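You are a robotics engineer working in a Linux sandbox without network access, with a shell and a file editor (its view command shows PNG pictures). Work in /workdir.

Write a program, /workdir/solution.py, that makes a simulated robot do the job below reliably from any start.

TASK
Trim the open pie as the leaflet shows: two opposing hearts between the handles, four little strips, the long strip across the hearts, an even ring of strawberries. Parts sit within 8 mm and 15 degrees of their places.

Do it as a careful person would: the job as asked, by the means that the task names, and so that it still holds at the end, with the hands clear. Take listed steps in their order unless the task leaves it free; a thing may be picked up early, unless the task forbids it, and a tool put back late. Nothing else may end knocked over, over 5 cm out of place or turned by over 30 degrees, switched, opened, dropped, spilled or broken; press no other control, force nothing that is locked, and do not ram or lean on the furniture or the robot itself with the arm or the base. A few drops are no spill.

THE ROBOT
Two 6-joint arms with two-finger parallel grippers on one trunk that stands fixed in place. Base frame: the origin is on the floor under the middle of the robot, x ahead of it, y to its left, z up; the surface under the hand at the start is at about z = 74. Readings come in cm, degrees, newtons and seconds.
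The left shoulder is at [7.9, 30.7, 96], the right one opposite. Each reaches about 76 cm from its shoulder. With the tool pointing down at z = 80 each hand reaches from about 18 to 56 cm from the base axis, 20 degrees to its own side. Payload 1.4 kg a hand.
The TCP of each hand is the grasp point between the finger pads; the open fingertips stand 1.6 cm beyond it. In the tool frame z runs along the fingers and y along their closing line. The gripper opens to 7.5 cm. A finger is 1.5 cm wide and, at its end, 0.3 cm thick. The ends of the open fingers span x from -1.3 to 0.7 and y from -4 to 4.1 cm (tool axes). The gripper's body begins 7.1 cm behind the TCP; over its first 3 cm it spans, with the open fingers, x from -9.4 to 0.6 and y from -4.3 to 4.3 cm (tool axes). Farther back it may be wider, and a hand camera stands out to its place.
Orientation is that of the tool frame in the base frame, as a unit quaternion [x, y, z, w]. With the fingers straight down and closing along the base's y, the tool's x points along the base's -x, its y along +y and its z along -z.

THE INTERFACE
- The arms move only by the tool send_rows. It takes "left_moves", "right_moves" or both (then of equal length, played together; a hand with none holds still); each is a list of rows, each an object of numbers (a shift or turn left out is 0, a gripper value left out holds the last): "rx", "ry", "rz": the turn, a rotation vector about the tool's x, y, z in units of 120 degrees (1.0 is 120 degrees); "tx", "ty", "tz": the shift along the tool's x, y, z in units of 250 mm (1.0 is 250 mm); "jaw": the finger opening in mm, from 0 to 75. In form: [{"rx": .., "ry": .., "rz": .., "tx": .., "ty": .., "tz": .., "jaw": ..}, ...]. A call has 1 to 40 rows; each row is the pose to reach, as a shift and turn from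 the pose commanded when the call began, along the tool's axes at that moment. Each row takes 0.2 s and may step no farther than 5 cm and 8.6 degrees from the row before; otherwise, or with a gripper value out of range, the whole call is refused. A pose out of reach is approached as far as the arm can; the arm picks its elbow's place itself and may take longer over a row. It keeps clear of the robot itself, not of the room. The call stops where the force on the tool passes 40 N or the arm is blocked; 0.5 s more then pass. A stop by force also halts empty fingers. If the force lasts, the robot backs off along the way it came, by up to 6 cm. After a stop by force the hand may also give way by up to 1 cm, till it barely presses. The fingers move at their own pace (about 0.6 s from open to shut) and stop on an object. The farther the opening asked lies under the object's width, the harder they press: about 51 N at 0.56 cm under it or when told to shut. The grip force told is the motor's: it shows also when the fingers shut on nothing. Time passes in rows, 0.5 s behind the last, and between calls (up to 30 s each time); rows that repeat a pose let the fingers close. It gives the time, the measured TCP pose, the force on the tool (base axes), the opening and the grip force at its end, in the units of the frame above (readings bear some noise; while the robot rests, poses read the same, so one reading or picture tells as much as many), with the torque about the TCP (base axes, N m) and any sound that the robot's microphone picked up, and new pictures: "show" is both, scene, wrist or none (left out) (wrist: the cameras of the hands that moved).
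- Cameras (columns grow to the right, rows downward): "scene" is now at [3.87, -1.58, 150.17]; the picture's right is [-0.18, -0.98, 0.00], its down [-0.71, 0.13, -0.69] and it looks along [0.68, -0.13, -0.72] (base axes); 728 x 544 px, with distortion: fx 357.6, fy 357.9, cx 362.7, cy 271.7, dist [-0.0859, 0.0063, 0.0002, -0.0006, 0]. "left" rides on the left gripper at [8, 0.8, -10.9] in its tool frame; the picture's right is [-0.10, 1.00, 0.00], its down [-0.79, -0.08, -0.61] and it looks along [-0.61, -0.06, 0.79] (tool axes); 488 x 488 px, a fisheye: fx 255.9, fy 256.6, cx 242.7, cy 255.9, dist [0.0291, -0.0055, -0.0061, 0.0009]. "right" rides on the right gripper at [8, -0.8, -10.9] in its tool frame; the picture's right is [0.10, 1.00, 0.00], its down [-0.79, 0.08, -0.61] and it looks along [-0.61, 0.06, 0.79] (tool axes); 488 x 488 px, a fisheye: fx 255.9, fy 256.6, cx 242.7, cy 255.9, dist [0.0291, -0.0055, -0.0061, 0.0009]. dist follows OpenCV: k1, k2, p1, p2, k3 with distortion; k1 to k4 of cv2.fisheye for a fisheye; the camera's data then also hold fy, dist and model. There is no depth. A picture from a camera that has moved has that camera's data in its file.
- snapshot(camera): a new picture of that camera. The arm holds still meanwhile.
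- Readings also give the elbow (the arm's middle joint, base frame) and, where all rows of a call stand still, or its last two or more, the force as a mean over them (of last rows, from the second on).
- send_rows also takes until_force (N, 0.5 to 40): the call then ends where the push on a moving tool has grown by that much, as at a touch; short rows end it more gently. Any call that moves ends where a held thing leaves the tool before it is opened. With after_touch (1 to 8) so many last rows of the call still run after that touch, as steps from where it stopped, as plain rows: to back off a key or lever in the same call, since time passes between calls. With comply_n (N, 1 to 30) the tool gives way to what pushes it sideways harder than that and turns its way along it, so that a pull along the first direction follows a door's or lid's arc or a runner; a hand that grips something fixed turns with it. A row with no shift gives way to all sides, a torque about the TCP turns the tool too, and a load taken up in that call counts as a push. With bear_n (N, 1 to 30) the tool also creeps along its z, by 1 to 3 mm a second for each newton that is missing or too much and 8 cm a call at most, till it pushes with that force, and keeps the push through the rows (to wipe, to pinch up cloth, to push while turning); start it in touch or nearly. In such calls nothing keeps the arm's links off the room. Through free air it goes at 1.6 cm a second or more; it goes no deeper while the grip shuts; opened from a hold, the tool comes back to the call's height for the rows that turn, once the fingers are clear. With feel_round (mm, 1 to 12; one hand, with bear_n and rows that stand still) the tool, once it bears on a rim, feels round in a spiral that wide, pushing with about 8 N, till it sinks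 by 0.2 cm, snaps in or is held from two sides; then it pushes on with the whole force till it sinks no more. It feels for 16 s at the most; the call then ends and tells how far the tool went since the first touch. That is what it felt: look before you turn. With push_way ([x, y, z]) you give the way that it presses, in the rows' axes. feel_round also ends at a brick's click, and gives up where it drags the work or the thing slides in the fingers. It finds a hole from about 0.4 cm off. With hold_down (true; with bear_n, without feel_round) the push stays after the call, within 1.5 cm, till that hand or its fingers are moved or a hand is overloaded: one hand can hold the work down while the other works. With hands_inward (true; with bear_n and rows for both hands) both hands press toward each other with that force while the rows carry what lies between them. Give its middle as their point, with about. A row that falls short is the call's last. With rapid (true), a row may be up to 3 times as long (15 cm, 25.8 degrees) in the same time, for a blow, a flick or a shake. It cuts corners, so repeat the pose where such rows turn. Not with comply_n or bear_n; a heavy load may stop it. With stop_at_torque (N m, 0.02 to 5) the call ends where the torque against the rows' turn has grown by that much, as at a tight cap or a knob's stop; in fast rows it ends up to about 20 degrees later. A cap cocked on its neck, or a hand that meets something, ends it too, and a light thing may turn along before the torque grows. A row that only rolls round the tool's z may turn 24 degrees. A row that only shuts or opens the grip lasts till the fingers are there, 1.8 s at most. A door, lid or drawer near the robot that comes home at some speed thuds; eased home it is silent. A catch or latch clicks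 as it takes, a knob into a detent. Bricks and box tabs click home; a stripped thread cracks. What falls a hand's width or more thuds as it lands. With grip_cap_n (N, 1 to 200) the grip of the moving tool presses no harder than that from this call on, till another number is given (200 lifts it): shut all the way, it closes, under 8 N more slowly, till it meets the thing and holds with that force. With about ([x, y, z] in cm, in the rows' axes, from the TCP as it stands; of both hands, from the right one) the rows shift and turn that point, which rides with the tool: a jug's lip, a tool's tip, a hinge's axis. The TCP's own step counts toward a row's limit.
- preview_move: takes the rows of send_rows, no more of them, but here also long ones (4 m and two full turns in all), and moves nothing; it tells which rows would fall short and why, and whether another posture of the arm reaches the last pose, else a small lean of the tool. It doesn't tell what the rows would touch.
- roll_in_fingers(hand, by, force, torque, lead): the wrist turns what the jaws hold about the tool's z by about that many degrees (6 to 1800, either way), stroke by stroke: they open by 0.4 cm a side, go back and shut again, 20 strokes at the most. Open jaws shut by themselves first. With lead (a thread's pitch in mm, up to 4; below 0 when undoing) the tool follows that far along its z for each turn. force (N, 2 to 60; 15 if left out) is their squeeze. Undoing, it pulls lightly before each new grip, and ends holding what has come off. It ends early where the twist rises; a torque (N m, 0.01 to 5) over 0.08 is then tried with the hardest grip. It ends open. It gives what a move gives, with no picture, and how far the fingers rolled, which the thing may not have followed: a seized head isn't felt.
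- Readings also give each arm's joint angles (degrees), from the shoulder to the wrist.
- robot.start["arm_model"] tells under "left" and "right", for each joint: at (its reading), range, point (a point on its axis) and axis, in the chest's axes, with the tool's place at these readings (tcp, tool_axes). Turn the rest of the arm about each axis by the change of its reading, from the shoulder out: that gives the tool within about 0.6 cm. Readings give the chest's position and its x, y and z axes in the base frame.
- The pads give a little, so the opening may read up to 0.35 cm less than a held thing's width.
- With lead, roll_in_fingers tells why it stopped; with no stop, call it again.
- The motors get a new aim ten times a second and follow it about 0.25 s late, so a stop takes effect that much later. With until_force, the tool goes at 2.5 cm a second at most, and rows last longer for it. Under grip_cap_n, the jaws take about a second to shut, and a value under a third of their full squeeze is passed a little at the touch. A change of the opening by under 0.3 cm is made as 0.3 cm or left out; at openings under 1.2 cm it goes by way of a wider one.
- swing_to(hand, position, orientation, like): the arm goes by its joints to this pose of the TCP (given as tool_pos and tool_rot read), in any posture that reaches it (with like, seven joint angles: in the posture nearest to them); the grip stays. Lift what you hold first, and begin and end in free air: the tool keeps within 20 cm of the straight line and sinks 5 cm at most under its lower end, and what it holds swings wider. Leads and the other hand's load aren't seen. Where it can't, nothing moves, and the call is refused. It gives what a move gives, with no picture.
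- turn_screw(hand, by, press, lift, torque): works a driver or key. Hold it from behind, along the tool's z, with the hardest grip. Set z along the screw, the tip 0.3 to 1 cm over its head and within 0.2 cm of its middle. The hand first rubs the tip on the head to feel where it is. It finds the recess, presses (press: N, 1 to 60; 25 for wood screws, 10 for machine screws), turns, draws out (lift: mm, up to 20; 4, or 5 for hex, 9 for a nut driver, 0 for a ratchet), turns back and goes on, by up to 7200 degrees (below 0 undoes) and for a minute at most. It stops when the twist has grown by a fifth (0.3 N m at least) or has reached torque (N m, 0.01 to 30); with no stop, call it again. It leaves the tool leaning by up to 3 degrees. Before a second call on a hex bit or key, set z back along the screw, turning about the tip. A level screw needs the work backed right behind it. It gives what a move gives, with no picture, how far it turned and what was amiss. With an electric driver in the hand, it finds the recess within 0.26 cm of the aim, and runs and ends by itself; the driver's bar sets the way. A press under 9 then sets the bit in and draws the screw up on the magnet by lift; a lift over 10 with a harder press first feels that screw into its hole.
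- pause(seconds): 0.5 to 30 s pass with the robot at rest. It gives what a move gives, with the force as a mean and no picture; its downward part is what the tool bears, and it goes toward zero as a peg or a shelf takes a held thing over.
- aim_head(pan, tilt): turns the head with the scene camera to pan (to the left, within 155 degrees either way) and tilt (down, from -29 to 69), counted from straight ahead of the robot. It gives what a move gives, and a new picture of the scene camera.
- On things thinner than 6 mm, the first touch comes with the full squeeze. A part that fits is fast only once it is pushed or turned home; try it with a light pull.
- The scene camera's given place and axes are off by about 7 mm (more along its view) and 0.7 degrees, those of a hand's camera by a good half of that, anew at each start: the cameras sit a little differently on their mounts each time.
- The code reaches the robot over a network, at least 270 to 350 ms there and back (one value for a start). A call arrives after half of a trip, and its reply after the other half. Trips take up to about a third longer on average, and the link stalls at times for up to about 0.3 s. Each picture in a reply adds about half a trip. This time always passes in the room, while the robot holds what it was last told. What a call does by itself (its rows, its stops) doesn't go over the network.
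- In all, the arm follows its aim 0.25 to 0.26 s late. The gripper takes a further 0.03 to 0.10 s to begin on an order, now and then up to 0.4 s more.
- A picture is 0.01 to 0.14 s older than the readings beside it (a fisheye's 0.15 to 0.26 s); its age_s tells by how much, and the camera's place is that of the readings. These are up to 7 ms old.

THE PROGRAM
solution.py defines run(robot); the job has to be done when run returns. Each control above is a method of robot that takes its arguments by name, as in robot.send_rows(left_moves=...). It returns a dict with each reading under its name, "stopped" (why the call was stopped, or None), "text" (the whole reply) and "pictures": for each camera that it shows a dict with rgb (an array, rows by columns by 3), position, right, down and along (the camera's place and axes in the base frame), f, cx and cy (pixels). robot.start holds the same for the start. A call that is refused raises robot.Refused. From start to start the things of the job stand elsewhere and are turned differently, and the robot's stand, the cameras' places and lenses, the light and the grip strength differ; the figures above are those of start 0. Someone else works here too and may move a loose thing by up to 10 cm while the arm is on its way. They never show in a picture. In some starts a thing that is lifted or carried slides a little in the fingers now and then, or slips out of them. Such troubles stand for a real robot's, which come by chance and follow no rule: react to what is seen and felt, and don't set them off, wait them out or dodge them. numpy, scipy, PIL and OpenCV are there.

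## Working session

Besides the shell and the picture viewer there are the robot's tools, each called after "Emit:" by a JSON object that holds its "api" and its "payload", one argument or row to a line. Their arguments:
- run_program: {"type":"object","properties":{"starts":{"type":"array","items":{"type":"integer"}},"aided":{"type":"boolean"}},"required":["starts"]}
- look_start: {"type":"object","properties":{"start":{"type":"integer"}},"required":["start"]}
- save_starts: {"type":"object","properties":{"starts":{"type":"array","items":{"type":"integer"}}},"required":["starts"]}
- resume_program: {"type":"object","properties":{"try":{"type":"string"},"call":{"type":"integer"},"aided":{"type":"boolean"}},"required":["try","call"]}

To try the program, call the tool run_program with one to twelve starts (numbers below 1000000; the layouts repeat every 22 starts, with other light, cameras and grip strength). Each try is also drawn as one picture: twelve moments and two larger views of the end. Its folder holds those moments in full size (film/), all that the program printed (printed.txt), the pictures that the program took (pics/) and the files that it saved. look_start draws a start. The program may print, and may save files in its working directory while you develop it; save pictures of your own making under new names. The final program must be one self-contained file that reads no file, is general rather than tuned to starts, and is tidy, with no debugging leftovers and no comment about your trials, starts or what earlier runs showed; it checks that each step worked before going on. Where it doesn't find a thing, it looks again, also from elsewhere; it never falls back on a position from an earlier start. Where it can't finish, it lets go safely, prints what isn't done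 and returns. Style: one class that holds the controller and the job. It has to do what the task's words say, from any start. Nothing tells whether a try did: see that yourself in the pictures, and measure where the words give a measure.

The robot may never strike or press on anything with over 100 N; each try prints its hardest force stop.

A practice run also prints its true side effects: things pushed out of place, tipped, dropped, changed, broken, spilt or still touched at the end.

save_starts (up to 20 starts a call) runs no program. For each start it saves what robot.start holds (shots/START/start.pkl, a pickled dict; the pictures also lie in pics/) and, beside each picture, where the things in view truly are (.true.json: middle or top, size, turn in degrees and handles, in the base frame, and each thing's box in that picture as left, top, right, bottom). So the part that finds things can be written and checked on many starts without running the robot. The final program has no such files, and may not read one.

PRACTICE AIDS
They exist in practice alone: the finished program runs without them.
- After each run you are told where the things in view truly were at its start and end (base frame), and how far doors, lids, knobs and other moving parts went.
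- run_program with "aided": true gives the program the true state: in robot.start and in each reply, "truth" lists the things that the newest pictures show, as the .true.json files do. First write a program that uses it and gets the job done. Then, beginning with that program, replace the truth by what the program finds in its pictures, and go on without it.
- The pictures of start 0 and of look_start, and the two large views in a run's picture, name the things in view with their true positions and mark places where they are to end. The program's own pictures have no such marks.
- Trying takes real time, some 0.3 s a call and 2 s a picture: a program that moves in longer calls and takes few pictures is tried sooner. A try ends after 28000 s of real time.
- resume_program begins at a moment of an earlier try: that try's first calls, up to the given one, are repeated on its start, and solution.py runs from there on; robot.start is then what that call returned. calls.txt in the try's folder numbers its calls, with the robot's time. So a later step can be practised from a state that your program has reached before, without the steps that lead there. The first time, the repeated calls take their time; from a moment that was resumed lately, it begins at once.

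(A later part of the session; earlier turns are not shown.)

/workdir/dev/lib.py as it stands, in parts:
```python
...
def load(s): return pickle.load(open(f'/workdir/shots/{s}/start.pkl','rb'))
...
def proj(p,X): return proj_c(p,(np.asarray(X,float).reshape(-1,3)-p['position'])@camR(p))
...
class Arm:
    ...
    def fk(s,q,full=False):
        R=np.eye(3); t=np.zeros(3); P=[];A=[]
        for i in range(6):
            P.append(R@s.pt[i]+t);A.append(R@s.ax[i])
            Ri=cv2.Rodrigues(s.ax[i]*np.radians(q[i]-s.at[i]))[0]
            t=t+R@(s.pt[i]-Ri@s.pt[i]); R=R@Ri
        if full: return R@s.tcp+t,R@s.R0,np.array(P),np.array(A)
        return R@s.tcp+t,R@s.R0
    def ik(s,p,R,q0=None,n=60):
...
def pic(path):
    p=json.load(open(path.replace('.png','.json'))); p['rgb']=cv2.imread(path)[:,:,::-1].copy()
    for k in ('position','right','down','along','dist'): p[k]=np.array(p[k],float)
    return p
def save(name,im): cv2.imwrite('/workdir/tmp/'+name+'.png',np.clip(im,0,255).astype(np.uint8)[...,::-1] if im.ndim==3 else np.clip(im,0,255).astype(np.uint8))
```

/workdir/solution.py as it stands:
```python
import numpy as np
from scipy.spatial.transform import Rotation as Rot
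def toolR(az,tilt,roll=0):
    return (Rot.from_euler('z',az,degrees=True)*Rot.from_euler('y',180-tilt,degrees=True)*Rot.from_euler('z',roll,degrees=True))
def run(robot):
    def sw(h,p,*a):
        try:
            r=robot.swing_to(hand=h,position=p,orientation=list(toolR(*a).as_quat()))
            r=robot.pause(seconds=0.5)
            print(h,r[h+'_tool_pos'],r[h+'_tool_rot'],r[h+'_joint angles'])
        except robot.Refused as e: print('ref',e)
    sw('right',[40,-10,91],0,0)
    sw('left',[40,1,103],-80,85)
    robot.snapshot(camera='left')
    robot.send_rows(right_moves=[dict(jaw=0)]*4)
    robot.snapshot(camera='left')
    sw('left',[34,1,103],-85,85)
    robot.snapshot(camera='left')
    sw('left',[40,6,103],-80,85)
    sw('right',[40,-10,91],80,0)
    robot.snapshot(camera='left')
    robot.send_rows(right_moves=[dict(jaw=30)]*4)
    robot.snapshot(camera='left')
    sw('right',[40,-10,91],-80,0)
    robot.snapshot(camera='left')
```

Emit:
{"api": "run_program", "payload": {
  "starts": [0]
}}

```text
start 0: the program ran to its end; ended at 25 s after 20 calls; force stops 0; side effects: none; picture: runs/009_start0/film.png
truly, at the start (base frame, cm): thick pastry heart middle [54.6, 26.0, 75.2], turned 99.0 degrees; thick pastry heart middle [51.4, 17.1, 75.2], turned -90.0 degrees; little pastry strip middle [44.4, 29.2, 75.2], turned -12.0 degrees; little pastry strip middle [43.7, 24.5, 75.2], turned -4.0 degrees; little pastry strip middle [42.0, 20.9, 75.2], turned -34.0 degrees; little pastry strip middle [42.4, 15.2, 75.2], turned -4.0 degrees; long pastry strip middle [45.2, 9.7, 75.2], turned -6.0 degrees; hulled strawberry middle [68.6, -54.0, 75.7], turned 51.0 degrees; hulled strawberry middle [37.2, -33.3, 75.7], turned -60.0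 degrees; hulled strawberry middle [72.6, -48.3, 75.7], turned 127.0 degrees; hulled strawberry middle [49.0, -51.1, 76.5], turned 86.0 degrees; hulled strawberry middle [28.8, -32.9, 75.7], turned -19.0 degrees; hulled strawberry middle [48.7, -64.0, 75.7], turned 172.0 degrees; hulled strawberry middle [54.9, -43.3, 76.5], turned 178.0 degrees; hulled strawberry middle [71.7, -61.1, 75.7], turned 73.0 degrees; hulled strawberry middle [35.6, -21.1, 75.7], turned -87.0 degrees
truly, at the end (base frame, cm): thick pastry heart middle [54.6, 26.0, 75.2], turned 99.0 degrees; thick pastry heart middle [51.4, 17.1, 75.2], turned -90.0 degrees; little pastry strip middle [44.4, 29.2, 75.2], turned -12.0 degrees; little pastry strip middle [43.7, 24.5, 75.2], turned -4.0 degrees; little pastry strip middle [42.0, 20.9, 75.2], turned -34.0 degrees; little pastry strip middle [42.4, 15.2, 75.2], turned -4.0 degrees; long pastry strip middle [45.2, 9.7, 75.2], turned -6.0 degrees; hulled strawberry middle [68.6, -54.0, 75.7], turned 51.0 degrees; hulled strawberry middle [37.2, -33.3, 75.7], turned -60.0 degrees; hulled strawberry middle [72.6, -48.3, 75.7], turned 127.0 degrees; hulled strawberry middle [49.0, -51.1, 76.5], turned 86.0 degrees; hulled strawberry middle [28.8, -32.9, 75.7], turned -19.0 degrees; hulled strawberry middle [48.7, -64.0, 75.7], turned 172.0 degrees; hulled strawberry middle [54.9, -43.3, 76.5], turned 178.0 degrees; hulled strawberry middle [71.7, -61.1, 75.7], turned 73.0 degrees; hulled strawberry middle [35.6, -21.1, 75.7], turned -87.0 degrees
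right [39.93, -9.64, 91.29] [-0.005, 1.0, 0.006, 0.004] [27.9, 37.1, 0.0, 70.6, 71.5, 89.6, 27.2]
left [40.41, 1.0, 102.89] [0.472, 0.569, -0.43, 0.519] [22.7, 5.9, 0.0, 126.9, -33.2, 33.7, -8.0]
left [34.44, 1.01, 103.01] [0.496, 0.546, -0.454, 0.499] [25.6, -3.3, 0.0, 136.1, -33.0, 31.6, -8.3]
left [39.85, 6.02, 102.99] [0.472, 0.567, -0.434, 0.517] [14.6, 1.3, 0.0, 130.9, -30.3, 25.3, -10.7]
right [39.93, -10.1, 90.51] [-0.639, 0.769, 0.003, -0.008] [34.8, 36.4, 0.0, 73.6, 70.9, 89.8, -44.7]
right [39.85, -9.83, 90.63] [0.639, 0.769, -0.006, -0.004] [24.5, 26.3, 0.0, 89.0, 65.5, 89.9, 103.9]
```

```bash
cd /workdir/runs/009_start0/pics; python3 -c "
import cv2,numpy as np,glob
L=sorted(glob.glob('0*_left.png'))[1:];print(L)
ims=[cv2.imread(f)[::-1,::-1] for f in L]
ims=[(255*(i/255.)**0.6).astype(np.uint8) for i in ims]
cv2.imwrite('/workdir/tmp/a.png',np.vstack([np.hstack(ims[:3]),np.hstack(ims[3:6])]))
"
```

```text
['006_left.png', '008_left.png', '012_left.png', '018_left.png', '020_left.png', '024_left.png']
```

View /workdir/tmp/a.png

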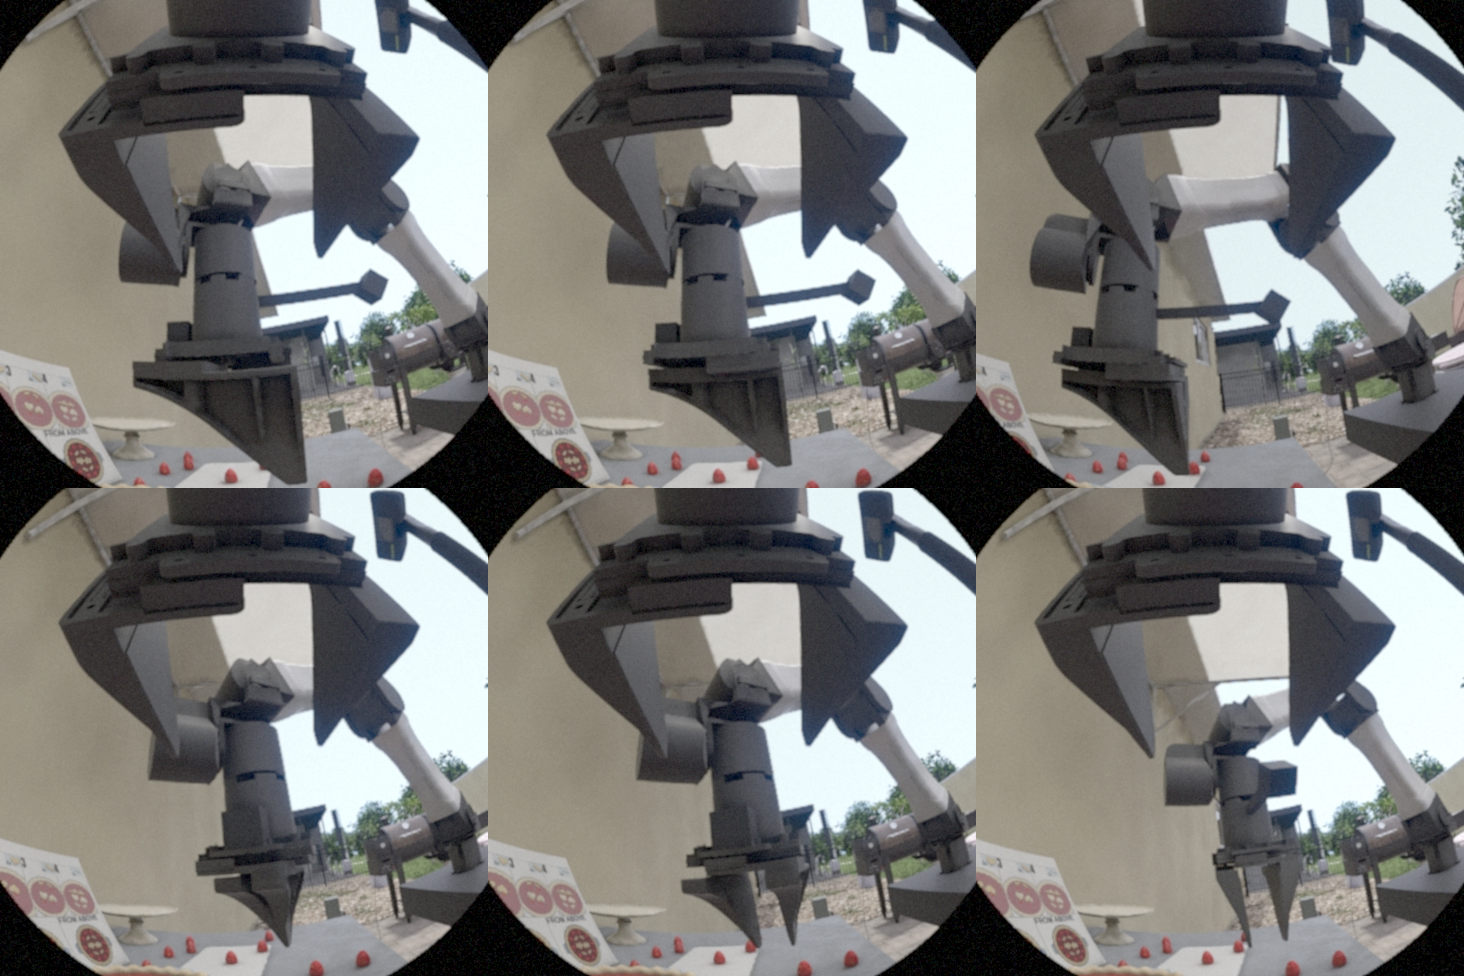

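```bash
cd /workdir/dev; python3 -c "
from lib import *
p=pic('/workdir/runs/009_start0/pics/008_left.png')
P=np.array([39.93,-9.64,91.29]);R=Rot.from_quat([-0.005,1,0.006,0.004]).as_matrix()
s=30
X,Z=np.meshgrid(np.arange(-14,14,1/s),np.arange(-22,5,1/s))
W=np.c_[X.ravel(),0*X.ravel(),Z.ravel()]@R.T+P
uv=proj(p,W).reshape(X.shape+(2,)).astype(np.float32)
im=cv2.remap(p['rgb'],uv[...,0],uv[...,1],cv2.INTER_CUBIC); im=(255*(im/255.)**0.5).astype(np.uint8)
for x in range(-14,14,2):
    cv2.line(im,((x+14)*s,0),((x+14)*s,2000),(255,0,0) if x==0 else (0,160,0),1); cv2.putText(im,str(x),((x+14)*s+2,12),0,0.4,(255,255,0))
for z in range(-22,5,2):
    cv2.line(im,(0,(z+22)*s),(2000,(z+22)*s),(255,0,0) if z==0 else (0,160,0),1); cv2.putText(im,str(z),(2,(z+22)*s-2),0,0.4,(255,255,0))
save('a',im)
"
```

```text
(no output)
```

View /workdir/tmp/a.png

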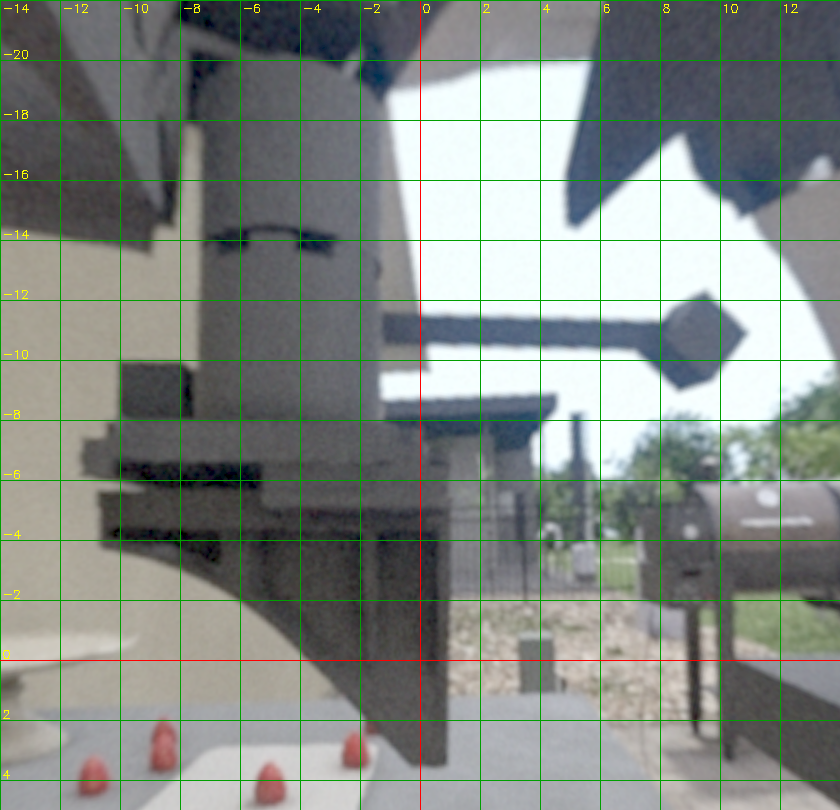

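```bash
cd /workdir; cat > dev/base.py <<'EOF'
import numpy as np, cv2, pickle
from scipy.spatial.transform import Rotation as Rot
def toolR(az,tilt,roll=0):
    return (Rot.from_euler('z',az,degrees=True)*Rot.from_euler('y',180-tilt,degrees=True)*Rot.from_euler('z',roll,degrees=True)).as_matrix()
class Ctl:
    def __init__(s,robot):
        s.robot=robot; s.cmd={}; s.log=[]; s.last=robot.start
    def rec(s,h,r,tag):
        s.last=r; s.log.append(dict(tag=tag,h=h,cmd=s.cmd[h],r={k:v for k,v in r.items() if k not in('text',)}))
        if r['stopped']: print(tag,r['stopped'])
        return r
    def swing(s,h,p,R,tag='swing'):
        try: r=s.robot.swing_to(hand=h,position=[float(v) for v in p],orientation=list(Rot.from_matrix(R).as_quat()))
        except s.robot.Refused as e: print('refused',h,p,e); return
        s.cmd[h]=(np.array(p,float),R); return s.rec(h,r,tag)
    def move(s,h,p,R=None,step=3,hold=0,jaw=None,tag='move',**k):
        p0,R0=s.cmd[h]; R=R0 if R is None else R; p=np.array(p,float)
        t=R0.T@(p-p0); w=Rot.from_matrix(R0.T@R).as_rotvec(degrees=True)
        n=int(max(1,np.ceil(np.linalg.norm(t)/step),np.ceil(np.linalg.norm(w)/7)))
        rows=[dict(zip(('tx','ty','tz','rx','ry','rz'),map(float,np.r_[t/25,w/120]*i/n))) for i in list(range(1,n+1))+[n]*hold]
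        if jaw is not None:
            for x in rows: x['jaw']=jaw
        r=s.robot.send_rows(**{h+'_moves':rows},**k); s.cmd[h]=(p,R); return s.rec(h,r,tag)
    def by(s,h,d,**k): return s.move(h,s.cmd[h][0]+d,**k)
    def snap(s,h,tag='snap'):
        r=s.robot.snapshot(camera=h); s.log.append(dict(tag=tag,h=h,cmd=s.cmd.get(h),r=dict({k:v for k,v in s.last.items() if k!='pictures'},pictures=r['pictures'],truth=r.get('truth'))))
    def dump(s): pickle.dump(dict(start=s.robot.start,log=s.log),open('log.pkl','wb'))
EOF
cat dev/base.py > solution.py; cat >> solution.py <<'EOF'
def run(robot):
    c=Ctl(robot); h='right'
    c.swing(h,[42,-30,90],toolR(0,10))
    c.move(h,[42,-30,86])
    for ax in (2,0,1):
        e=np.eye(3)[ax]
        for sg in (-1,1,-1):
            for i in range(7): c.by(h,e*sg*0.25,tag='small')
    c.move(h,[42,-30,86],hold=5)
    for d in ([0,0,4],[0,0,-4],[4,0,0],[-4,0,0],[0,4,0],[0,-4,0]):
        c.by(h,np.array(d),tag='big'); c.rec(h,robot.pause(seconds=0.5),'pause')
    c.move(h,[66,-30,88],toolR(0,58))
    for x in (70,73,75,76,77,78,79,81,79,77,75,72):
        c.move(h,[x,-30,84],hold=2,tag='far')
    c.dump()
EOF
```

```text
(no output)
```

Emit:
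{"api": "run_program", "payload": {
  "starts": [13]
}}

```text
start 13: the program ran to its end; ended at 107 s after 91 calls; force stops 0; side effects: none; picture: runs/010_start13/film.png
truly, at the start (base frame, cm): thick pastry heart middle [57.5, 39.9, 75.2], turned -94.0 degrees; thick pastry heart middle [58.1, 31.5, 75.2], turned -78.0 degrees; little pastry strip middle [48.7, 41.8, 75.2], turned 0.0 degrees; little pastry strip middle [49.0, 37.1, 75.2], turned 8.0 degrees; little pastry strip middle [49.3, 32.4, 75.2], turned 0.0 degrees; little pastry strip middle [49.7, 27.7, 75.2], turned 8.0 degrees; long pastry strip middle [53.6, 22.9, 75.2], turned 6.0 degrees; hulled strawberry middle [34.3, -21.3, 75.7], turned 87.0 degrees; hulled strawberry middle [65.0, -53.4, 75.7], turned 149.0 degrees; hulled strawberry middle [60.0, -41.8, 76.5], turned -128.0 degrees; hulled strawberry middle [40.7, -38.0, 75.7], turned -84.0 degrees; hulled strawberry middle [45.9, 4.7, 75.7], turned -76.0 degrees; hulled strawberry middle [47.3, -30.0, 75.7], turned 91.0 degrees; hulled strawberry middle [72.5, -25.8, 76.5], turned 141.0 degrees; hulled strawberry middle [67.6, -32.8, 76.5], turned 159.0 degrees; hulled strawberry middle [47.6, -3.3, 75.7], turned -52.0 degrees
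truly, at the end (base frame, cm): thick pastry heart middle [57.5, 39.9, 75.2], turned -94.0 degrees; little pastry strip middle [48.7, 41.8, 75.2], turned 0.0 degrees; little pastry strip middle [49.0, 37.1, 75.2], turned 8.0 degrees; little pastry strip middle [49.3, 32.4, 75.2], turned 0.0 degrees; little pastry strip middle [49.7, 27.7, 75.2], turned 8.0 degrees; long pastry strip middle [53.6, 22.9, 75.2], turned 6.0 degrees; hulled strawberry middle [34.3, -21.3, 75.7], turned 87.0 degrees; hulled strawberry middle [65.0, -53.4, 75.7], turned 149.0 degrees; hulled strawberry middle [60.0, -41.8, 76.5], turned -128.0 degrees; hulled strawberry middle [40.7, -38.0, 75.7], turned -84.0 degrees; hulled strawberry middle [45.9, 4.7, 75.7], turned -76.0 degrees; hulled strawberry middle [47.3, -30.0, 75.7], turned 91.0 degrees; hulled strawberry middle [72.5, -25.8, 76.5], turned 141.0 degrees; hulled strawberry middle [67.6, -32.8, 76.5], turned 159.0 degrees; hulled strawberry middle [47.6, -3.3, 75.7], turned -52.0 degrees; hulled strawberry middle [42.4, -47.7, 75.7], turned -127.0 degrees
```

```bash
cd /workdir/dev; ls ../runs/010*; cat > a5.py <<'EOF'
from lib import *
import sys,glob
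np.set_printoptions(precision=2,suppress=True,linewidth=200)
D=pickle.load(open(glob.glob('/workdir/runs/010*/log.pkl')[0],'rb')); a=Arm(D['start'],'right')
for e in D['log']:
    r=e['r'];h=e['h']; q=np.array(r[h+'_joint angles'])[[0,1,3,4,5,6]]
    qc,err=a.ik(*e['cmd'],q)
    pm=np.array(r[h+'_tool_pos'])
    print(e['tag'][:5],e['cmd'][0],pm-e['cmd'][0],(q-qc).round(1),'%.1f'%err if err>0.05 else '',np.array(r[h+'_ft_force']).round(0), (a.fk(q)[0]-pm) if e['tag']!='small' else '',q[2] if e['tag']=='far' else '')
EOF
python3 a5.py
```

```text
calls.txt
film
film.png
log.pkl
pics
printed.txt
solution.py
swing [ 42. -30.  90.] [-0.25  0.03  0.17] [ 0.1 -0.7  0.6  0.  -0.1 -0.4]  [-2.  0. -0.] [-0.01  0.03  0.01] 
move [ 42. -30.  86.] [0.25 0.04 0.61] [ 0.1 -0.6 -0.6  0.4 -0.1 -0.4]  [ 1. -1.  2.] [0.01 0.02 0.02] 
small [ 42.   -30.    85.75] [0.26 0.11 0.59] [ 0.1 -0.6 -0.6  0.5 -0.1 -0.3]  [0. 1. 1.]  
small [ 42.  -30.   85.5] [0.24 0.04 0.58] [ 0.1 -0.7 -0.5  0.4 -0.1 -0.3]  [1. 0. 2.]  
small [ 42.   -30.    85.25] [0.24 0.05 0.56] [ 0.1 -0.6 -0.5  0.4 -0.1 -0.3]  [ 1. -0.  2.]  
small [ 42. -30.  85.] [0.23 0.06 0.45] [ 0.1 -0.6 -0.3  0.2 -0.1 -0.3]  [ 1. -0.  2.]  
small [ 42.   -30.    84.75] [0.25 0.07 0.53] [ 0.1 -0.6 -0.5  0.3 -0.1 -0.3]  [ 0. -0.  2.]  
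small [ 42.  -30.   84.5] [0.29 0.05 0.54] [ 0.1 -0.6 -0.6  0.3 -0.1 -0.3]  [0. 0. 2.]  
small [ 42.   -30.    84.25] [0.22 0.04 0.56] [ 0.1 -0.7 -0.3  0.3 -0.1 -0.3]  [0. 0. 2.]  
small [ 42.  -30.   84.5] [0.22 0.07 0.28] [ 0.1 -0.4 -0.1 -0.2 -0.1 -0.3]  [-0.  0.  0.]  
small [ 42.   -30.    84.75] [0.13 0.09 0.05] [ 0.2 -0.3  0.1 -0.5 -0.1 -0.3]  [ 0. -0. -0.]  
small [ 42. -30.  85.] [-0.1   0.07 -0.19] [ 0.1 -0.   0.4 -0.4 -0.1 -0.3]  [-0.  0. -0.]  
small [ 42.   -30.    85.25] [-0.25  0.02 -0.41] [-0.   0.3  0.6 -0.5 -0.1 -0.3]  [-3. -0. -2.]  
small [ 42.  -30.   85.5] [-0.26  0.09 -0.5 ] [ 0.1  0.4  0.6 -0.4 -0.1 -0.3]  [-1.  0. -3.]  
small [ 42.   -30.    85.75] [-0.35  0.04 -0.64] [ 0.1  0.6  0.6 -0.4 -0.1 -0.3]  [-2. -0. -2.]  
small [ 42. -30.  86.] [-0.28  0.05 -0.7 ] [ 0.1  0.8  0.6 -0.6 -0.1 -0.3]  [ 2.  0. -1.]  
small [ 42.   -30.    85.75] [-0.27  0.06 -0.46] [ 0.1  0.6  0.3 -0.  -0.1 -0.3]  [ 1.  1. -1.]  
small [ 42.  -30.   85.5] [-0.14  0.07 -0.24] [ 0.1  0.4  0.   0.1 -0.1 -0.3]  [ 1. -0.  0.]  
small [ 42.   -30.    85.25] [ 0.01  0.06 -0.01] [ 0.1  0.2 -0.3  0.3 -0.1 -0.3]  [2. 0. 0.]  
small [ 42. -30.  85.] [0.12 0.05 0.13] [ 0.1 -0.  -0.3  0.1 -0.1 -0.3]  [1. 0. 1.]  
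small [ 42.   -30.    84.75] [0.2  0.03 0.33] [-0.  -0.3 -0.5  0.3 -0.1 -0.3]  [1. 0. 2.]  
small [ 42.  -30.   84.5] [0.21 0.04 0.41] [ 0.1 -0.5 -0.3  0.1 -0.1 -0.3]  [0. 0. 1.]  
small [ 42.   -30.    84.25] [0.25 0.03 0.51] [-0.  -0.6 -0.4  0.2 -0.1 -0.3]  [-0.  1.  2.]  
small [ 41.75 -30.    84.25] [0.15 0.02 0.2 ] [-0.  -0.1 -0.3  0.2 -0.1 -0.3]  [2. 1. 2.]  
small [ 41.5  -30.    84.25] [-0.01  0.06 -0.08] [ 0.1  0.3 -0.3  0.3 -0.1 -0.3]  [3. 0. 1.]  
small [ 41.25 -30.    84.25] [-0.09  0.03 -0.35] [-0.   0.7 -0.2  0.2 -0.1 -0.3]  [ 3.  2. -1.]  
small [ 41.   -30.    84.25] [-0.02  0.02 -0.33] [-0.   0.9 -0.4  0.2 -0.1 -0.3]  [ 4.  1. -1.]  
small [ 40.75 -30.    84.25] [-0.06  0.02 -0.37] [-0.   0.8 -0.3  0.1 -0.1 -0.3]  [ 4. -0. -0.]  
small [ 40.5  -30.    84.25] [-0.02  0.03 -0.37] [-0.   0.9 -0.4  0.2 -0.1 -0.3]  [ 3.  1. -0.]  
small [ 40.25 -30.    84.25] [-0.07  0.01 -0.36] [-0.   0.8 -0.2  0.2 -0.1 -0.3]  [ 3. -0. -1.]  
small [ 40.5  -30.    84.25] [-0.33  0.02 -0.38] [ 0.1  0.3  0.5 -0.  -0.1 -0.2]  [-2. -0. -1.]  
small [ 40.75 -30.    84.25] [-0.26  0.12 -0.16] [ 0.2 -0.1  0.7 -0.3 -0.1 -0.2]  [-6. -0. -1.]  
small [ 41.   -30.    84.25] [-0.04  0.04  0.13] [ 0.1 -0.6  0.5 -0.4 -0.1 -0.2]  [-3. -0.  0.]  
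small [ 41.25 -30.    84.25] [-0.09  0.04  0.01] [ 0.1 -0.5  0.7 -0.5 -0.1 -0.2]  [-4.  0. -0.]  
small [ 41.5  -30.    84.25] [-0.04  0.04  0.03] [-0.  -0.4  0.5 -0.6 -0.1 -0.2]  [-4. -0. -1.]  
small [ 41.75 -30.    84.25] [-0.04  0.04  0.05] [-0.  -0.5  0.6 -0.6 -0.1 -0.2]  [-3.  1. -1.]  
small [ 42.   -30.    84.25] [-0.05  0.02  0.09] [-0.  -0.6  0.6 -0.5 -0.1 -0.2]  [-4. -0.  0.]  
small [ 41.75 -30.    84.25] [0.21 0.03 0.1 ] [ 0.1 -0.1 -0.1 -0.3 -0.1 -0.2]  [-1.  0.  0.]  
small [ 41.5  -30.    84.25] [ 0.26 -0.01 -0.03] [-0.   0.3 -0.5 -0.1 -0.1 -0.3]  [2. 0. 1.]  
small [ 41.25 -30.    84.25] [-0.02  0.02 -0.3 ] [-0.   0.7 -0.3  0.2 -0.1 -0.2]  [ 5. -1. -1.]  
small [ 41.   -30.    84.25] [-0.03  0.03 -0.33] [ 0.1  0.8 -0.3  0.2 -0.1 -0.2]  [ 4. -0. -1.]  
small [ 40.75 -30.    84.25] [-0.12  0.05 -0.34] [ 0.1  0.8 -0.2  0.2 -0.1 -0.2]  [ 4. -0. -1.]  
small [ 40.5  -30.    84.25] [-0.04  0.   -0.35] [-0.   0.9 -0.3  0.3 -0.1 -0.3]  [ 4.  0. -0.]  
small [ 40.25 -30.    84.25] [-0.02  0.01 -0.34] [-0.   0.9 -0.4  0.3 -0.1 -0.2]  [ 4.  1. -1.]  
small [ 40.25 -30.25  84.25] [-0.04  0.14 -0.37] [ 0.2  0.9 -0.4  0.3 -0.   0.1]  [ 4.  0. -2.]  
small [ 40.25 -30.5   84.25] [-0.04  0.16 -0.34] [ 0.2  0.9 -0.3  0.3  0.   0.5]  [ 4.  1. -1.]  
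small [ 40.25 -30.75  84.25] [-0.06  0.09 -0.38] [ 0.2  0.9 -0.3  0.3  0.1  0.5]  [ 3.  2. -2.]  
small [ 40.25 -31.    84.25] [-0.07  0.13 -0.36] [ 0.2  0.8 -0.3  0.3  0.2  0.6]  [ 3.  0. -1.]  
small [ 40.25 -31.25  84.25] [-0.08  0.12 -0.34] [ 0.2  0.8 -0.3  0.2  0.2  0.6]  [ 3.  0. -1.]  
small [ 40.25 -31.5   84.25] [-0.09  0.08 -0.36] [ 0.2  0.8 -0.2  0.2  0.3  0.6]  [ 3.  1. -1.]  
small [ 40.25 -31.75  84.25] [-0.13  0.01 -0.36] [ 0.1  0.7 -0.1  0.1  0.4  0.5]  [ 3. -1.  0.]  
small [ 40.25 -31.5   84.25] [-0.1  -0.12 -0.35] [-0.1  0.7 -0.1  0.1  0.3  0.2]  [ 2. -1.  0.]  
small [ 40.25 -31.25  84.25] [-0.11 -0.27 -0.36] [-0.3  0.7 -0.2  0.1  0.2 -0.2]  [ 4. -1.  0.]  
small [ 40.25 -31.    84.25] [-0.1  -0.26 -0.35] [-0.3  0.7 -0.2  0.2  0.2 -0.4]  [ 4. -1. -0.]  
small [ 40.25 -30.75  84.25] [-0.12 -0.28 -0.34] [-0.3  0.8 -0.2  0.2  0.1 -0.5]  [ 3. -1.  0.]  
small [ 40.25 -30.5   84.25] [-0.09 -0.25 -0.33] [-0.3  0.8 -0.2  0.2  0.  -0.4]  [ 4. -1. -1.]  
small [ 40.25 -30.25  84.25] [-0.1  -0.2  -0.35] [-0.3  0.8 -0.2  0.2 -0.  -0.4]  [ 3. -0. -2.]  
small [ 40.25 -30.    84.25] [-0.1  -0.2  -0.35] [-0.3  0.8 -0.2  0.2 -0.1 -0.5]  [ 3. -1. -0.]  
small [ 40.25 -30.25  84.25] [-0.11 -0.06 -0.34] [-0.1  0.8 -0.2  0.2 -0.  -0.1]  [ 3. -1. -1.]  
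small [ 40.25 -30.5   84.25] [-0.09  0.11 -0.35] [ 0.1  0.8 -0.2  0.2  0.   0.2]  [4. 0. 0.]  
small [ 40.25 -30.75  84.25] [-0.11  0.14 -0.37] [ 0.2  0.8 -0.2  0.2  0.1  0.5]  [ 2.  1. -0.]  
small [ 40.25 -31.    84.25] [-0.13  0.19 -0.34] [ 0.3  0.7 -0.1  0.2  0.2  0.6]  [ 2.  1. -1.]  
small [ 40.25 -31.25  84.25] [-0.15  0.13 -0.36] [ 0.2  0.7 -0.1  0.1  0.2  0.6]  [ 1.  1. -1.]  
small [ 40.25 -31.5   84.25] [-0.14  0.1  -0.35] [ 0.2  0.7 -0.   0.1  0.3  0.6]  [ 2.  0. -1.]  
small [ 40.25 -31.75  84.25] [-0.15  0.06 -0.36] [ 0.2  0.7 -0.   0.1  0.4  0.5]  [ 2.  0. -1.]  
move [ 42. -30.  86.] [ 0.   -0.2   0.11] [-0.3 -0.8  0.8 -0.7 -0.1 -0.4]  [-4. -0. -1.] [-0.04  0.01  0.01] 
big [ 42. -30.  90.] [-0.27 -0.23 -0.81] [-0.3  0.9  0.7 -0.5 -0.1 -0.5]  [-2.  0. -2.] [-0.01  0.03  0.  ] 
pause [ 42. -30.  90.] [-0.25 -0.21 -0.8 ] [-0.3  0.9  0.7 -0.5 -0.1 -0.5]  [ 0. -0. -2.] [-0.03  0.01 -0.01] 
big [ 42. -30.  86.] [ 0.34 -0.22  0.57] [-0.3 -0.5 -0.7  0.2 -0.1 -0.5]  [3. 1. 2.] [0.05 0.02 0.04] 
pause [ 42. -30.  86.] [ 0.26 -0.16  0.52] [-0.3 -0.6 -0.5  0.2 -0.1 -0.4]  [ 0. -0.  2.] [ 0.01 -0.03  0.01] 
big [ 46. -30.  86.] [-0.07 -0.2   0.16] [-0.3 -0.9  1.  -0.8 -0.1 -0.4]  [-5. -0. -0.] [ 0.   -0.01  0.01] 
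pause [ 46. -30.  86.] [-0.05 -0.2   0.16] [-0.3 -0.9  1.  -0.8 -0.1 -0.4]  [-3. -1.  0.] [-0.02 -0.01  0.01] 
big [ 42. -30.  86.] [-0.04 -0.15 -0.28] [-0.2  0.5 -0.2  0.  -0.1 -0.4]  [6. 0. 0.] [0.03 0.02 0.03] 
pause [ 42. -30.  86.] [-0.05 -0.14 -0.29] [-0.2  0.5 -0.2  0.  -0.1 -0.4]  [ 4. -0. -0.] [0.04 0.01 0.04] 
big [ 42. -26.  86.] [-0.23 -0.08 -0.28] [-0.3  0.2  0.5 -0.2 -0.6 -0.4]  [-0.  0.  0.] [ 0.01 -0.   -0.03] 
pause [ 42. -26.  86.] [-0.23 -0.05 -0.27] [-0.3  0.2  0.5 -0.2 -0.6 -0.5]  [ 0.  0. -0.] [ 0.01 -0.04 -0.04] 
big [ 42. -30.  86.] [-0.06  0.02 -0.28] [ 0.1  0.5 -0.2  0.   0.3  0.4]  [ 2.  0. -0.] [ 0.05 -0.02  0.03] 
pause [ 42. -30.  86.] [-0.06 -0.01 -0.28] [ 0.1  0.5 -0.2  0.   0.4  0.5]  [3. 0. 0.] [ 0.05 -0.01  0.03] 
move [ 66. -30.  88.] [-0.38  0.04  0.1 ] [ 0.1 -0.7  0.6  0.8  0.3  0.2]  [-6.  1.  1.] [-0.02 -0.01 -0.01] 
far [ 70. -30.  84.] [-0.08  0.02  0.49] [ 0.1 -0.8  0.6 -0.3  0.3  0.2]  [-6. -0.  0.] [0.04 0.02 0.06] 76.7
far [ 73. -30.  84.] [0.01 0.03 0.69] [ 0.1 -0.9  0.6 -0.3  0.3  0.2]  [-7. -0.  0.] [-0.01  0.01  0.02] 62.4
far [ 75. -30.  84.] [0.1  0.01 0.66] [ 0.1 -0.6  0.1 -0.1  0.3  0.2]  [-7.  0.  1.] [ 0.01  0.03 -0.01] 49.5
far [ 76. -30.  84.] [ 0.11 -0.02  0.7 ] [ 0.1 -0.7  0.1 -0.1  0.3  0.2]  [-8.  0.  0.] [-0.01  0.07  0.01] 41.4
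far [ 77. -30.  84.] [0.07 0.   0.76] [ 0.1 -0.9  0.4 -0.2  0.3  0.2]  [-10.  -1.   1.] [0.04 0.05 0.09] 29.9
far [ 78. -30.  84.] [-0.64  0.03 -0.17] [ 0.1  0.7 -1.5  1.4  0.3  0.2] 0.6 [-1. -0.  1.] [-0.    0.02 -0.05] 16.3
far [ 79. -30.  84.] [-1.63  0.03 -0.13] [ 0.1  2.5 -5.7  4.   0.3  0.2] 1.6 [-0.  0.  0.] [0.01 0.02 0.03] 16.3
far [ 81. -30.  84.] [-3.63  0.02 -0.13] [ 0.1  2.1 -5.7  5.1  0.3  0.2] 3.4 [ 0. -0. -1.] [0.01 0.03 0.03] 16.3
far [ 79. -30.  84.] [-3.54  0.03 -1.08] [  0.1 -19.1  40.  -19.3   0.3   0.2] 1.5 [11. -0. -1.] [ 0.02  0.02 -0.02] 43.8
far [ 77. -30.  84.] [-3.7  -0.02 -1.16] [ -0.  -13.6  28.9 -14.    0.3   0.2]  [ 7. -0. -1.] [-0.   -0.06  0.01] 58.3
far [ 75. -30.  84.] [-3.76 -0.01 -1.3 ] [ 0.1 -8.8 19.5 -9.2  0.3  0.2]  [ 6. -0. -1.] [-0.01  0.05 -0.03] 68.9
far [ 72. -30.  84.] [-3.75  0.02 -1.07] [ 0.1 -6.8 14.9 -6.8  0.3  0.2]  [ 6.  0. -2.] [0.02 0.01 0.02] 81.9
```

```bash
cd /workdir; cat dev/base.py > solution.py; sed -n '/^class Arm/,/^def toolR/p' dev/lib.py | head -n -1 >> solution.py; cat >> solution.py <<'EOF'
def run(robot):
    c=Ctl(robot); rng=np.random.default_rng(1)
    T=robot.start['truth']
    P=np.mean([t['centre'] for t in T if 'pastry' in t['name']],0); B=np.mean([t['centre'] for t in T if 'straw' in t['name']],0)
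    c.swing('left',[30,45,97],toolR(0,5)); c.swing('right',[30,-45,97],toolR(0,5))
    for h,sy in (('left',1),('right',-1)):
        a=Arm(robot.start,h); n=0; q=a.at
        c.by(h,0,jaw=35,hold=2)
        while n<24:
            C=P if h=='left' else (B if n<12 else np.array([60,-15,0]) if P[1]>10 else np.array([50,-35,0]))
            p=np.array([C[0]+rng.uniform(-8,10),C[1]+rng.uniform(-10,10),rng.uniform(84,92)])
            az=np.degrees(np.arctan2(p[1]-30*sy,p[0]-6))
            R=toolR(az+rng.uniform(-110,110)*(n%2),rng.uniform(-10,45))
            qq,e=a.ik(p,R,[0,40,90,40,90,0])
            if e>0.02 or qq[2]<22 or np.any(qq<a.rng[:,0]+3) or np.any(qq>a.rng[:,1]-3) or (p+R@[9,0,-11])[2]<86: continue
            c.move(h,c.cmd[h][0]+[0,0,0.01])
            if c.swing(h,p,R) is None: continue
            c.rec(h,robot.pause(seconds=0.5),'pause'); c.snap(h); n+=1
        c.swing(h,[30,45*sy,97],toolR(0,5))
    c.rec('left',robot.aim_head(pan=-10,tilt=55),'head')
    c.rec('left',robot.aim_head(pan=10,tilt=60),'head')
    c.dump()
EOF
```

```text
(no output)
```

Emit:
{"api": "run_program", "payload": {
  "starts": [8,9,20],
  "aided": true
}}

```text
start 8: the program ran to its end; ended at 222 s after 200 calls; force stops 0; side effects: none; picture: runs/011_start8/film.png
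truly, at the start (base frame, cm): thick pastry heart middle [43.6, 2.8, 75.2], turned -124.0 degrees; thick pastry heart middle [39.9, -4.7, 75.2], turned -108.0 degrees; little pastry strip middle [37.6, 9.9, 75.2], turned -103.0 degrees; little pastry strip middle [34.8, 4.6, 75.2], turned -22.0 degrees; little pastry strip middle [32.8, 0.4, 75.2], turned -30.0 degrees; little pastry strip middle [30.7, -3.8, 75.2], turned -22.0 degrees; long pastry strip middle [31.8, -9.9, 75.2], turned -24.0 degrees; hulled strawberry middle [34.7, -44.8, 75.7], turned 77.0 degrees; hulled strawberry middle [33.6, -80.8, 75.7], turned 85.0 degrees; hulled strawberry middle [55.4, -54.4, 76.5], turned -61.0 degrees; hulled strawberry middle [26.7, -59.6, 75.7], turned -106.0 degrees; hulled strawberry middle [28.2, -34.6, 75.7], turned 51.0 degrees; hulled strawberry middle [61.2, -58.8, 75.7], turned 133.0 degrees; hulled strawberry middle [53.6, -74.5, 76.5], turned -28.0 degrees; hulled strawberry middle [28.8, -66.3, 75.7], turned 119.0 degrees; hulled strawberry middle [39.2, -57.8, 76.5], turned -96.0 degrees
truly, at the end (base frame, cm): thick pastry heart middle [43.6, 2.8, 75.2], turned -124.0 degrees; thick pastry heart middle [39.9, -4.7, 75.2], turned -108.0 degrees; little pastry strip middle [37.6, 9.9, 75.2], turned -103.0 degrees; little pastry strip middle [34.8, 4.6, 75.2], turned -22.0 degrees; little pastry strip middle [32.8, 0.4, 75.2], turned -30.0 degrees; little pastry strip middle [30.7, -3.8, 75.2], turned -22.0 degrees; long pastry strip middle [31.8, -9.9, 75.2], turned -24.0 degrees; hulled strawberry middle [34.7, -44.8, 75.7], turned 77.0 degrees; hulled strawberry middle [33.6, -80.8, 75.7], turned 85.0 degrees; hulled strawberry middle [55.4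, -54.4, 76.5], turned -61.0 degrees; hulled strawberry middle [26.7, -59.6, 75.7], turned -106.0 degrees; hulled strawberry middle [28.2, -34.6, 75.7], turned 51.0 degrees; hulled strawberry middle [61.2, -58.8, 75.7], turned 133.0 degrees; hulled strawberry middle [53.6, -74.5, 76.5], turned -28.0 degrees; hulled strawberry middle [28.8, -66.3, 75.7], turned 119.0 degrees; hulled strawberry middle [39.2, -57.8, 76.5], turned -96.0 degrees

start 9: the program ran to its end; ended at 220 s after 200 calls; force stops 0; side effects: none; picture: runs/011_start9/film.png
truly, at the start (base frame, cm): thick pastry heart middle [62.0, 24.7, 75.2], turned -44.0 degrees; thick pastry heart middle [60.8, 15.6, 75.2], turned -79.0 degrees; little pastry strip middle [51.5, 25.9, 75.2], turned -1.0 degrees; little pastry strip middle [51.8, 21.3, 75.2], turned 7.0 degrees; little pastry strip middle [52.1, 16.6, 75.2], turned -1.0 degrees; little pastry strip middle [52.4, 11.9, 75.2], turned 7.0 degrees; long pastry strip middle [56.3, 7.1, 75.2], turned 5.0 degrees; hulled strawberry middle [51.6, -46.4, 76.5], turned -52.0 degrees; hulled strawberry middle [40.9, -40.5, 75.7], turned -170.0 degrees; hulled strawberry middle [38.1, -20.7, 75.7], turned 27.0 degrees; hulled strawberry middle [71.2, -55.3, 75.7], turned 48.0 degrees; hulled strawberry middle [79.3, -40.0, 75.7], turned -17.0 degrees; hulled strawberry middle [40.9, -29.6, 75.7], turned -18.0 degrees; hulled strawberry middle [61.3, -56.4, 76.5], turned -58.0 degrees; hulled strawberry middle [37.6, -58.4, 75.7], turned -76.0 degrees; hulled strawberry middle [43.5, -51.6, 75.2], turned -84.0 degrees
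truly, at the end (base frame, cm): thick pastry heart middle [62.0, 24.7, 75.2], turned -44.0 degrees; thick pastry heart middle [60.8, 15.6, 75.2], turned -79.0 degrees; little pastry strip middle [51.5, 25.9, 75.2], turned -1.0 degrees; little pastry strip middle [51.8, 21.3, 75.2], turned 7.0 degrees; little pastry strip middle [52.1, 16.6, 75.2], turned -1.0 degrees; little pastry strip middle [52.4, 11.9, 75.2], turned 7.0 degrees; long pastry strip middle [56.3, 7.1, 75.2], turned 5.0 degrees; hulled strawberry middle [51.6, -46.4, 76.5], turned -52.0 degrees; hulled strawberry middle [40.9, -40.5, 75.7], turned -170.0 degrees; hulled strawberry middle [38.1, -20.7, 75.7], turned 27.0 degrees; hulled strawberry middle [71.2, -55.3, 75.7], turned 48.0 degrees; hulled strawberry middle [79.3, -40.0, 75.7], turned -17.0 degrees; hulled strawberry middle [40.9, -29.6, 75.7], turned -18.0 degrees; hulled strawberry middle [61.3, -56.4, 76.5], turned -58.0 degrees; hulled strawberry middle [37.6, -58.4, 75.7], turned -76.0 degrees; hulled strawberry middle [43.5, -51.6, 75.2], turned -84.0 degrees

start 20: the program ran to its end; ended at 214 s after 200 calls; force stops 0; side effects: none; picture: runs/011_start20/film.png
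truly, at the start (base frame, cm): thick pastry heart middle [51.3, 22.6, 75.2], turned -104.0 degrees; thick pastry heart middle [50.4, 14.3, 75.2], turned -88.0 degrees; little pastry strip middle [42.9, 26.0, 75.2], turned -10.0 degrees; little pastry strip middle [42.5, 21.3, 75.2], turned -2.0 degrees; little pastry strip middle [42.0, 16.6, 75.2], turned -10.0 degrees; little pastry strip middle [41.5, 12.0, 75.2], turned -2.0 degrees; long pastry strip middle [44.6, 6.6, 75.2], turned -4.0 degrees; hulled strawberry middle [33.5, -41.7, 75.7], turned 134.0 degrees; hulled strawberry middle [35.0, -21.2, 75.7], turned -32.0 degrees; hulled strawberry middle [56.2, -50.8, 76.5], turned -22.0 degrees; hulled strawberry middle [52.2, -62.7, 75.7], turned 69.0 degrees; hulled strawberry middle [44.5, -30.9, 75.7], turned 107.0 degrees; hulled strawberry middle [71.3, -36.0, 75.7], turned 88.0 degrees; hulled strawberry middle [42.6, -47.3, 75.7], turned 138.0 degrees; hulled strawberry middle [60.2, -61.8, 75.2], turned -170.0 degrees; hulled strawberry middle [43.8, -54.7, 75.2], turned 99.0 degrees
truly, at the end (base frame, cm): thick pastry heart middle [51.3, 22.6, 75.2], turned -104.0 degrees; thick pastry heart middle [50.4, 14.3, 75.2], turned -88.0 degrees; little pastry strip middle [42.9, 26.0, 75.2], turned -10.0 degrees; little pastry strip middle [42.5, 21.3, 75.2], turned -2.0 degrees; little pastry strip middle [42.0, 16.6, 75.2], turned -10.0 degrees; little pastry strip middle [41.5, 12.0, 75.2], turned -2.0 degrees; long pastry strip middle [44.6, 6.6, 75.2], turned -4.0 degrees; hulled strawberry middle [33.5, -41.7, 75.7], turned 134.0 degrees; hulled strawberry middle [35.0, -21.2, 75.7], turned -32.0 degrees; hulled strawberry middle [56.2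, -50.8, 76.5], turned -22.0 degrees; hulled strawberry middle [52.2, -62.7, 75.7], turned 69.0 degrees; hulled strawberry middle [44.5, -30.9, 75.7], turned 107.0 degrees; hulled strawberry middle [71.3, -36.0, 75.7], turned 88.0 degrees; hulled strawberry middle [42.6, -47.3, 75.7], turned 138.0 degrees; hulled strawberry middle [60.2, -61.8, 75.2], turned -170.0 degrees; hulled strawberry middle [43.8, -54.7, 75.2], turned 99.0 degrees
```

```bash
cd /workdir/dev; cat > a6.py <<'EOF'
from lib import *
D=pickle.load(open('/workdir/runs/011_start9/log.pkl','rb'))
S=[e for e in D['log'] if e['tag']=='snap']
ims=[]
for i in (0,1,3,26,38,41):
    e=S[i];p=e['r']['pictures'][e['h']]; im=p['rgb'].copy()
    for t in e['r']['truth']:
        u=proj(p,t['centre'])[0]; cv2.circle(im,(int(u[0]),int(u[1])),2,(0,255,0),-1)
    ims.append(im[::-1,::-1])
save('a',np.vstack([np.hstack(ims[:3]),np.hstack(ims[3:])]))
EOF
python3 a6.py
```

```text
(no output)
```

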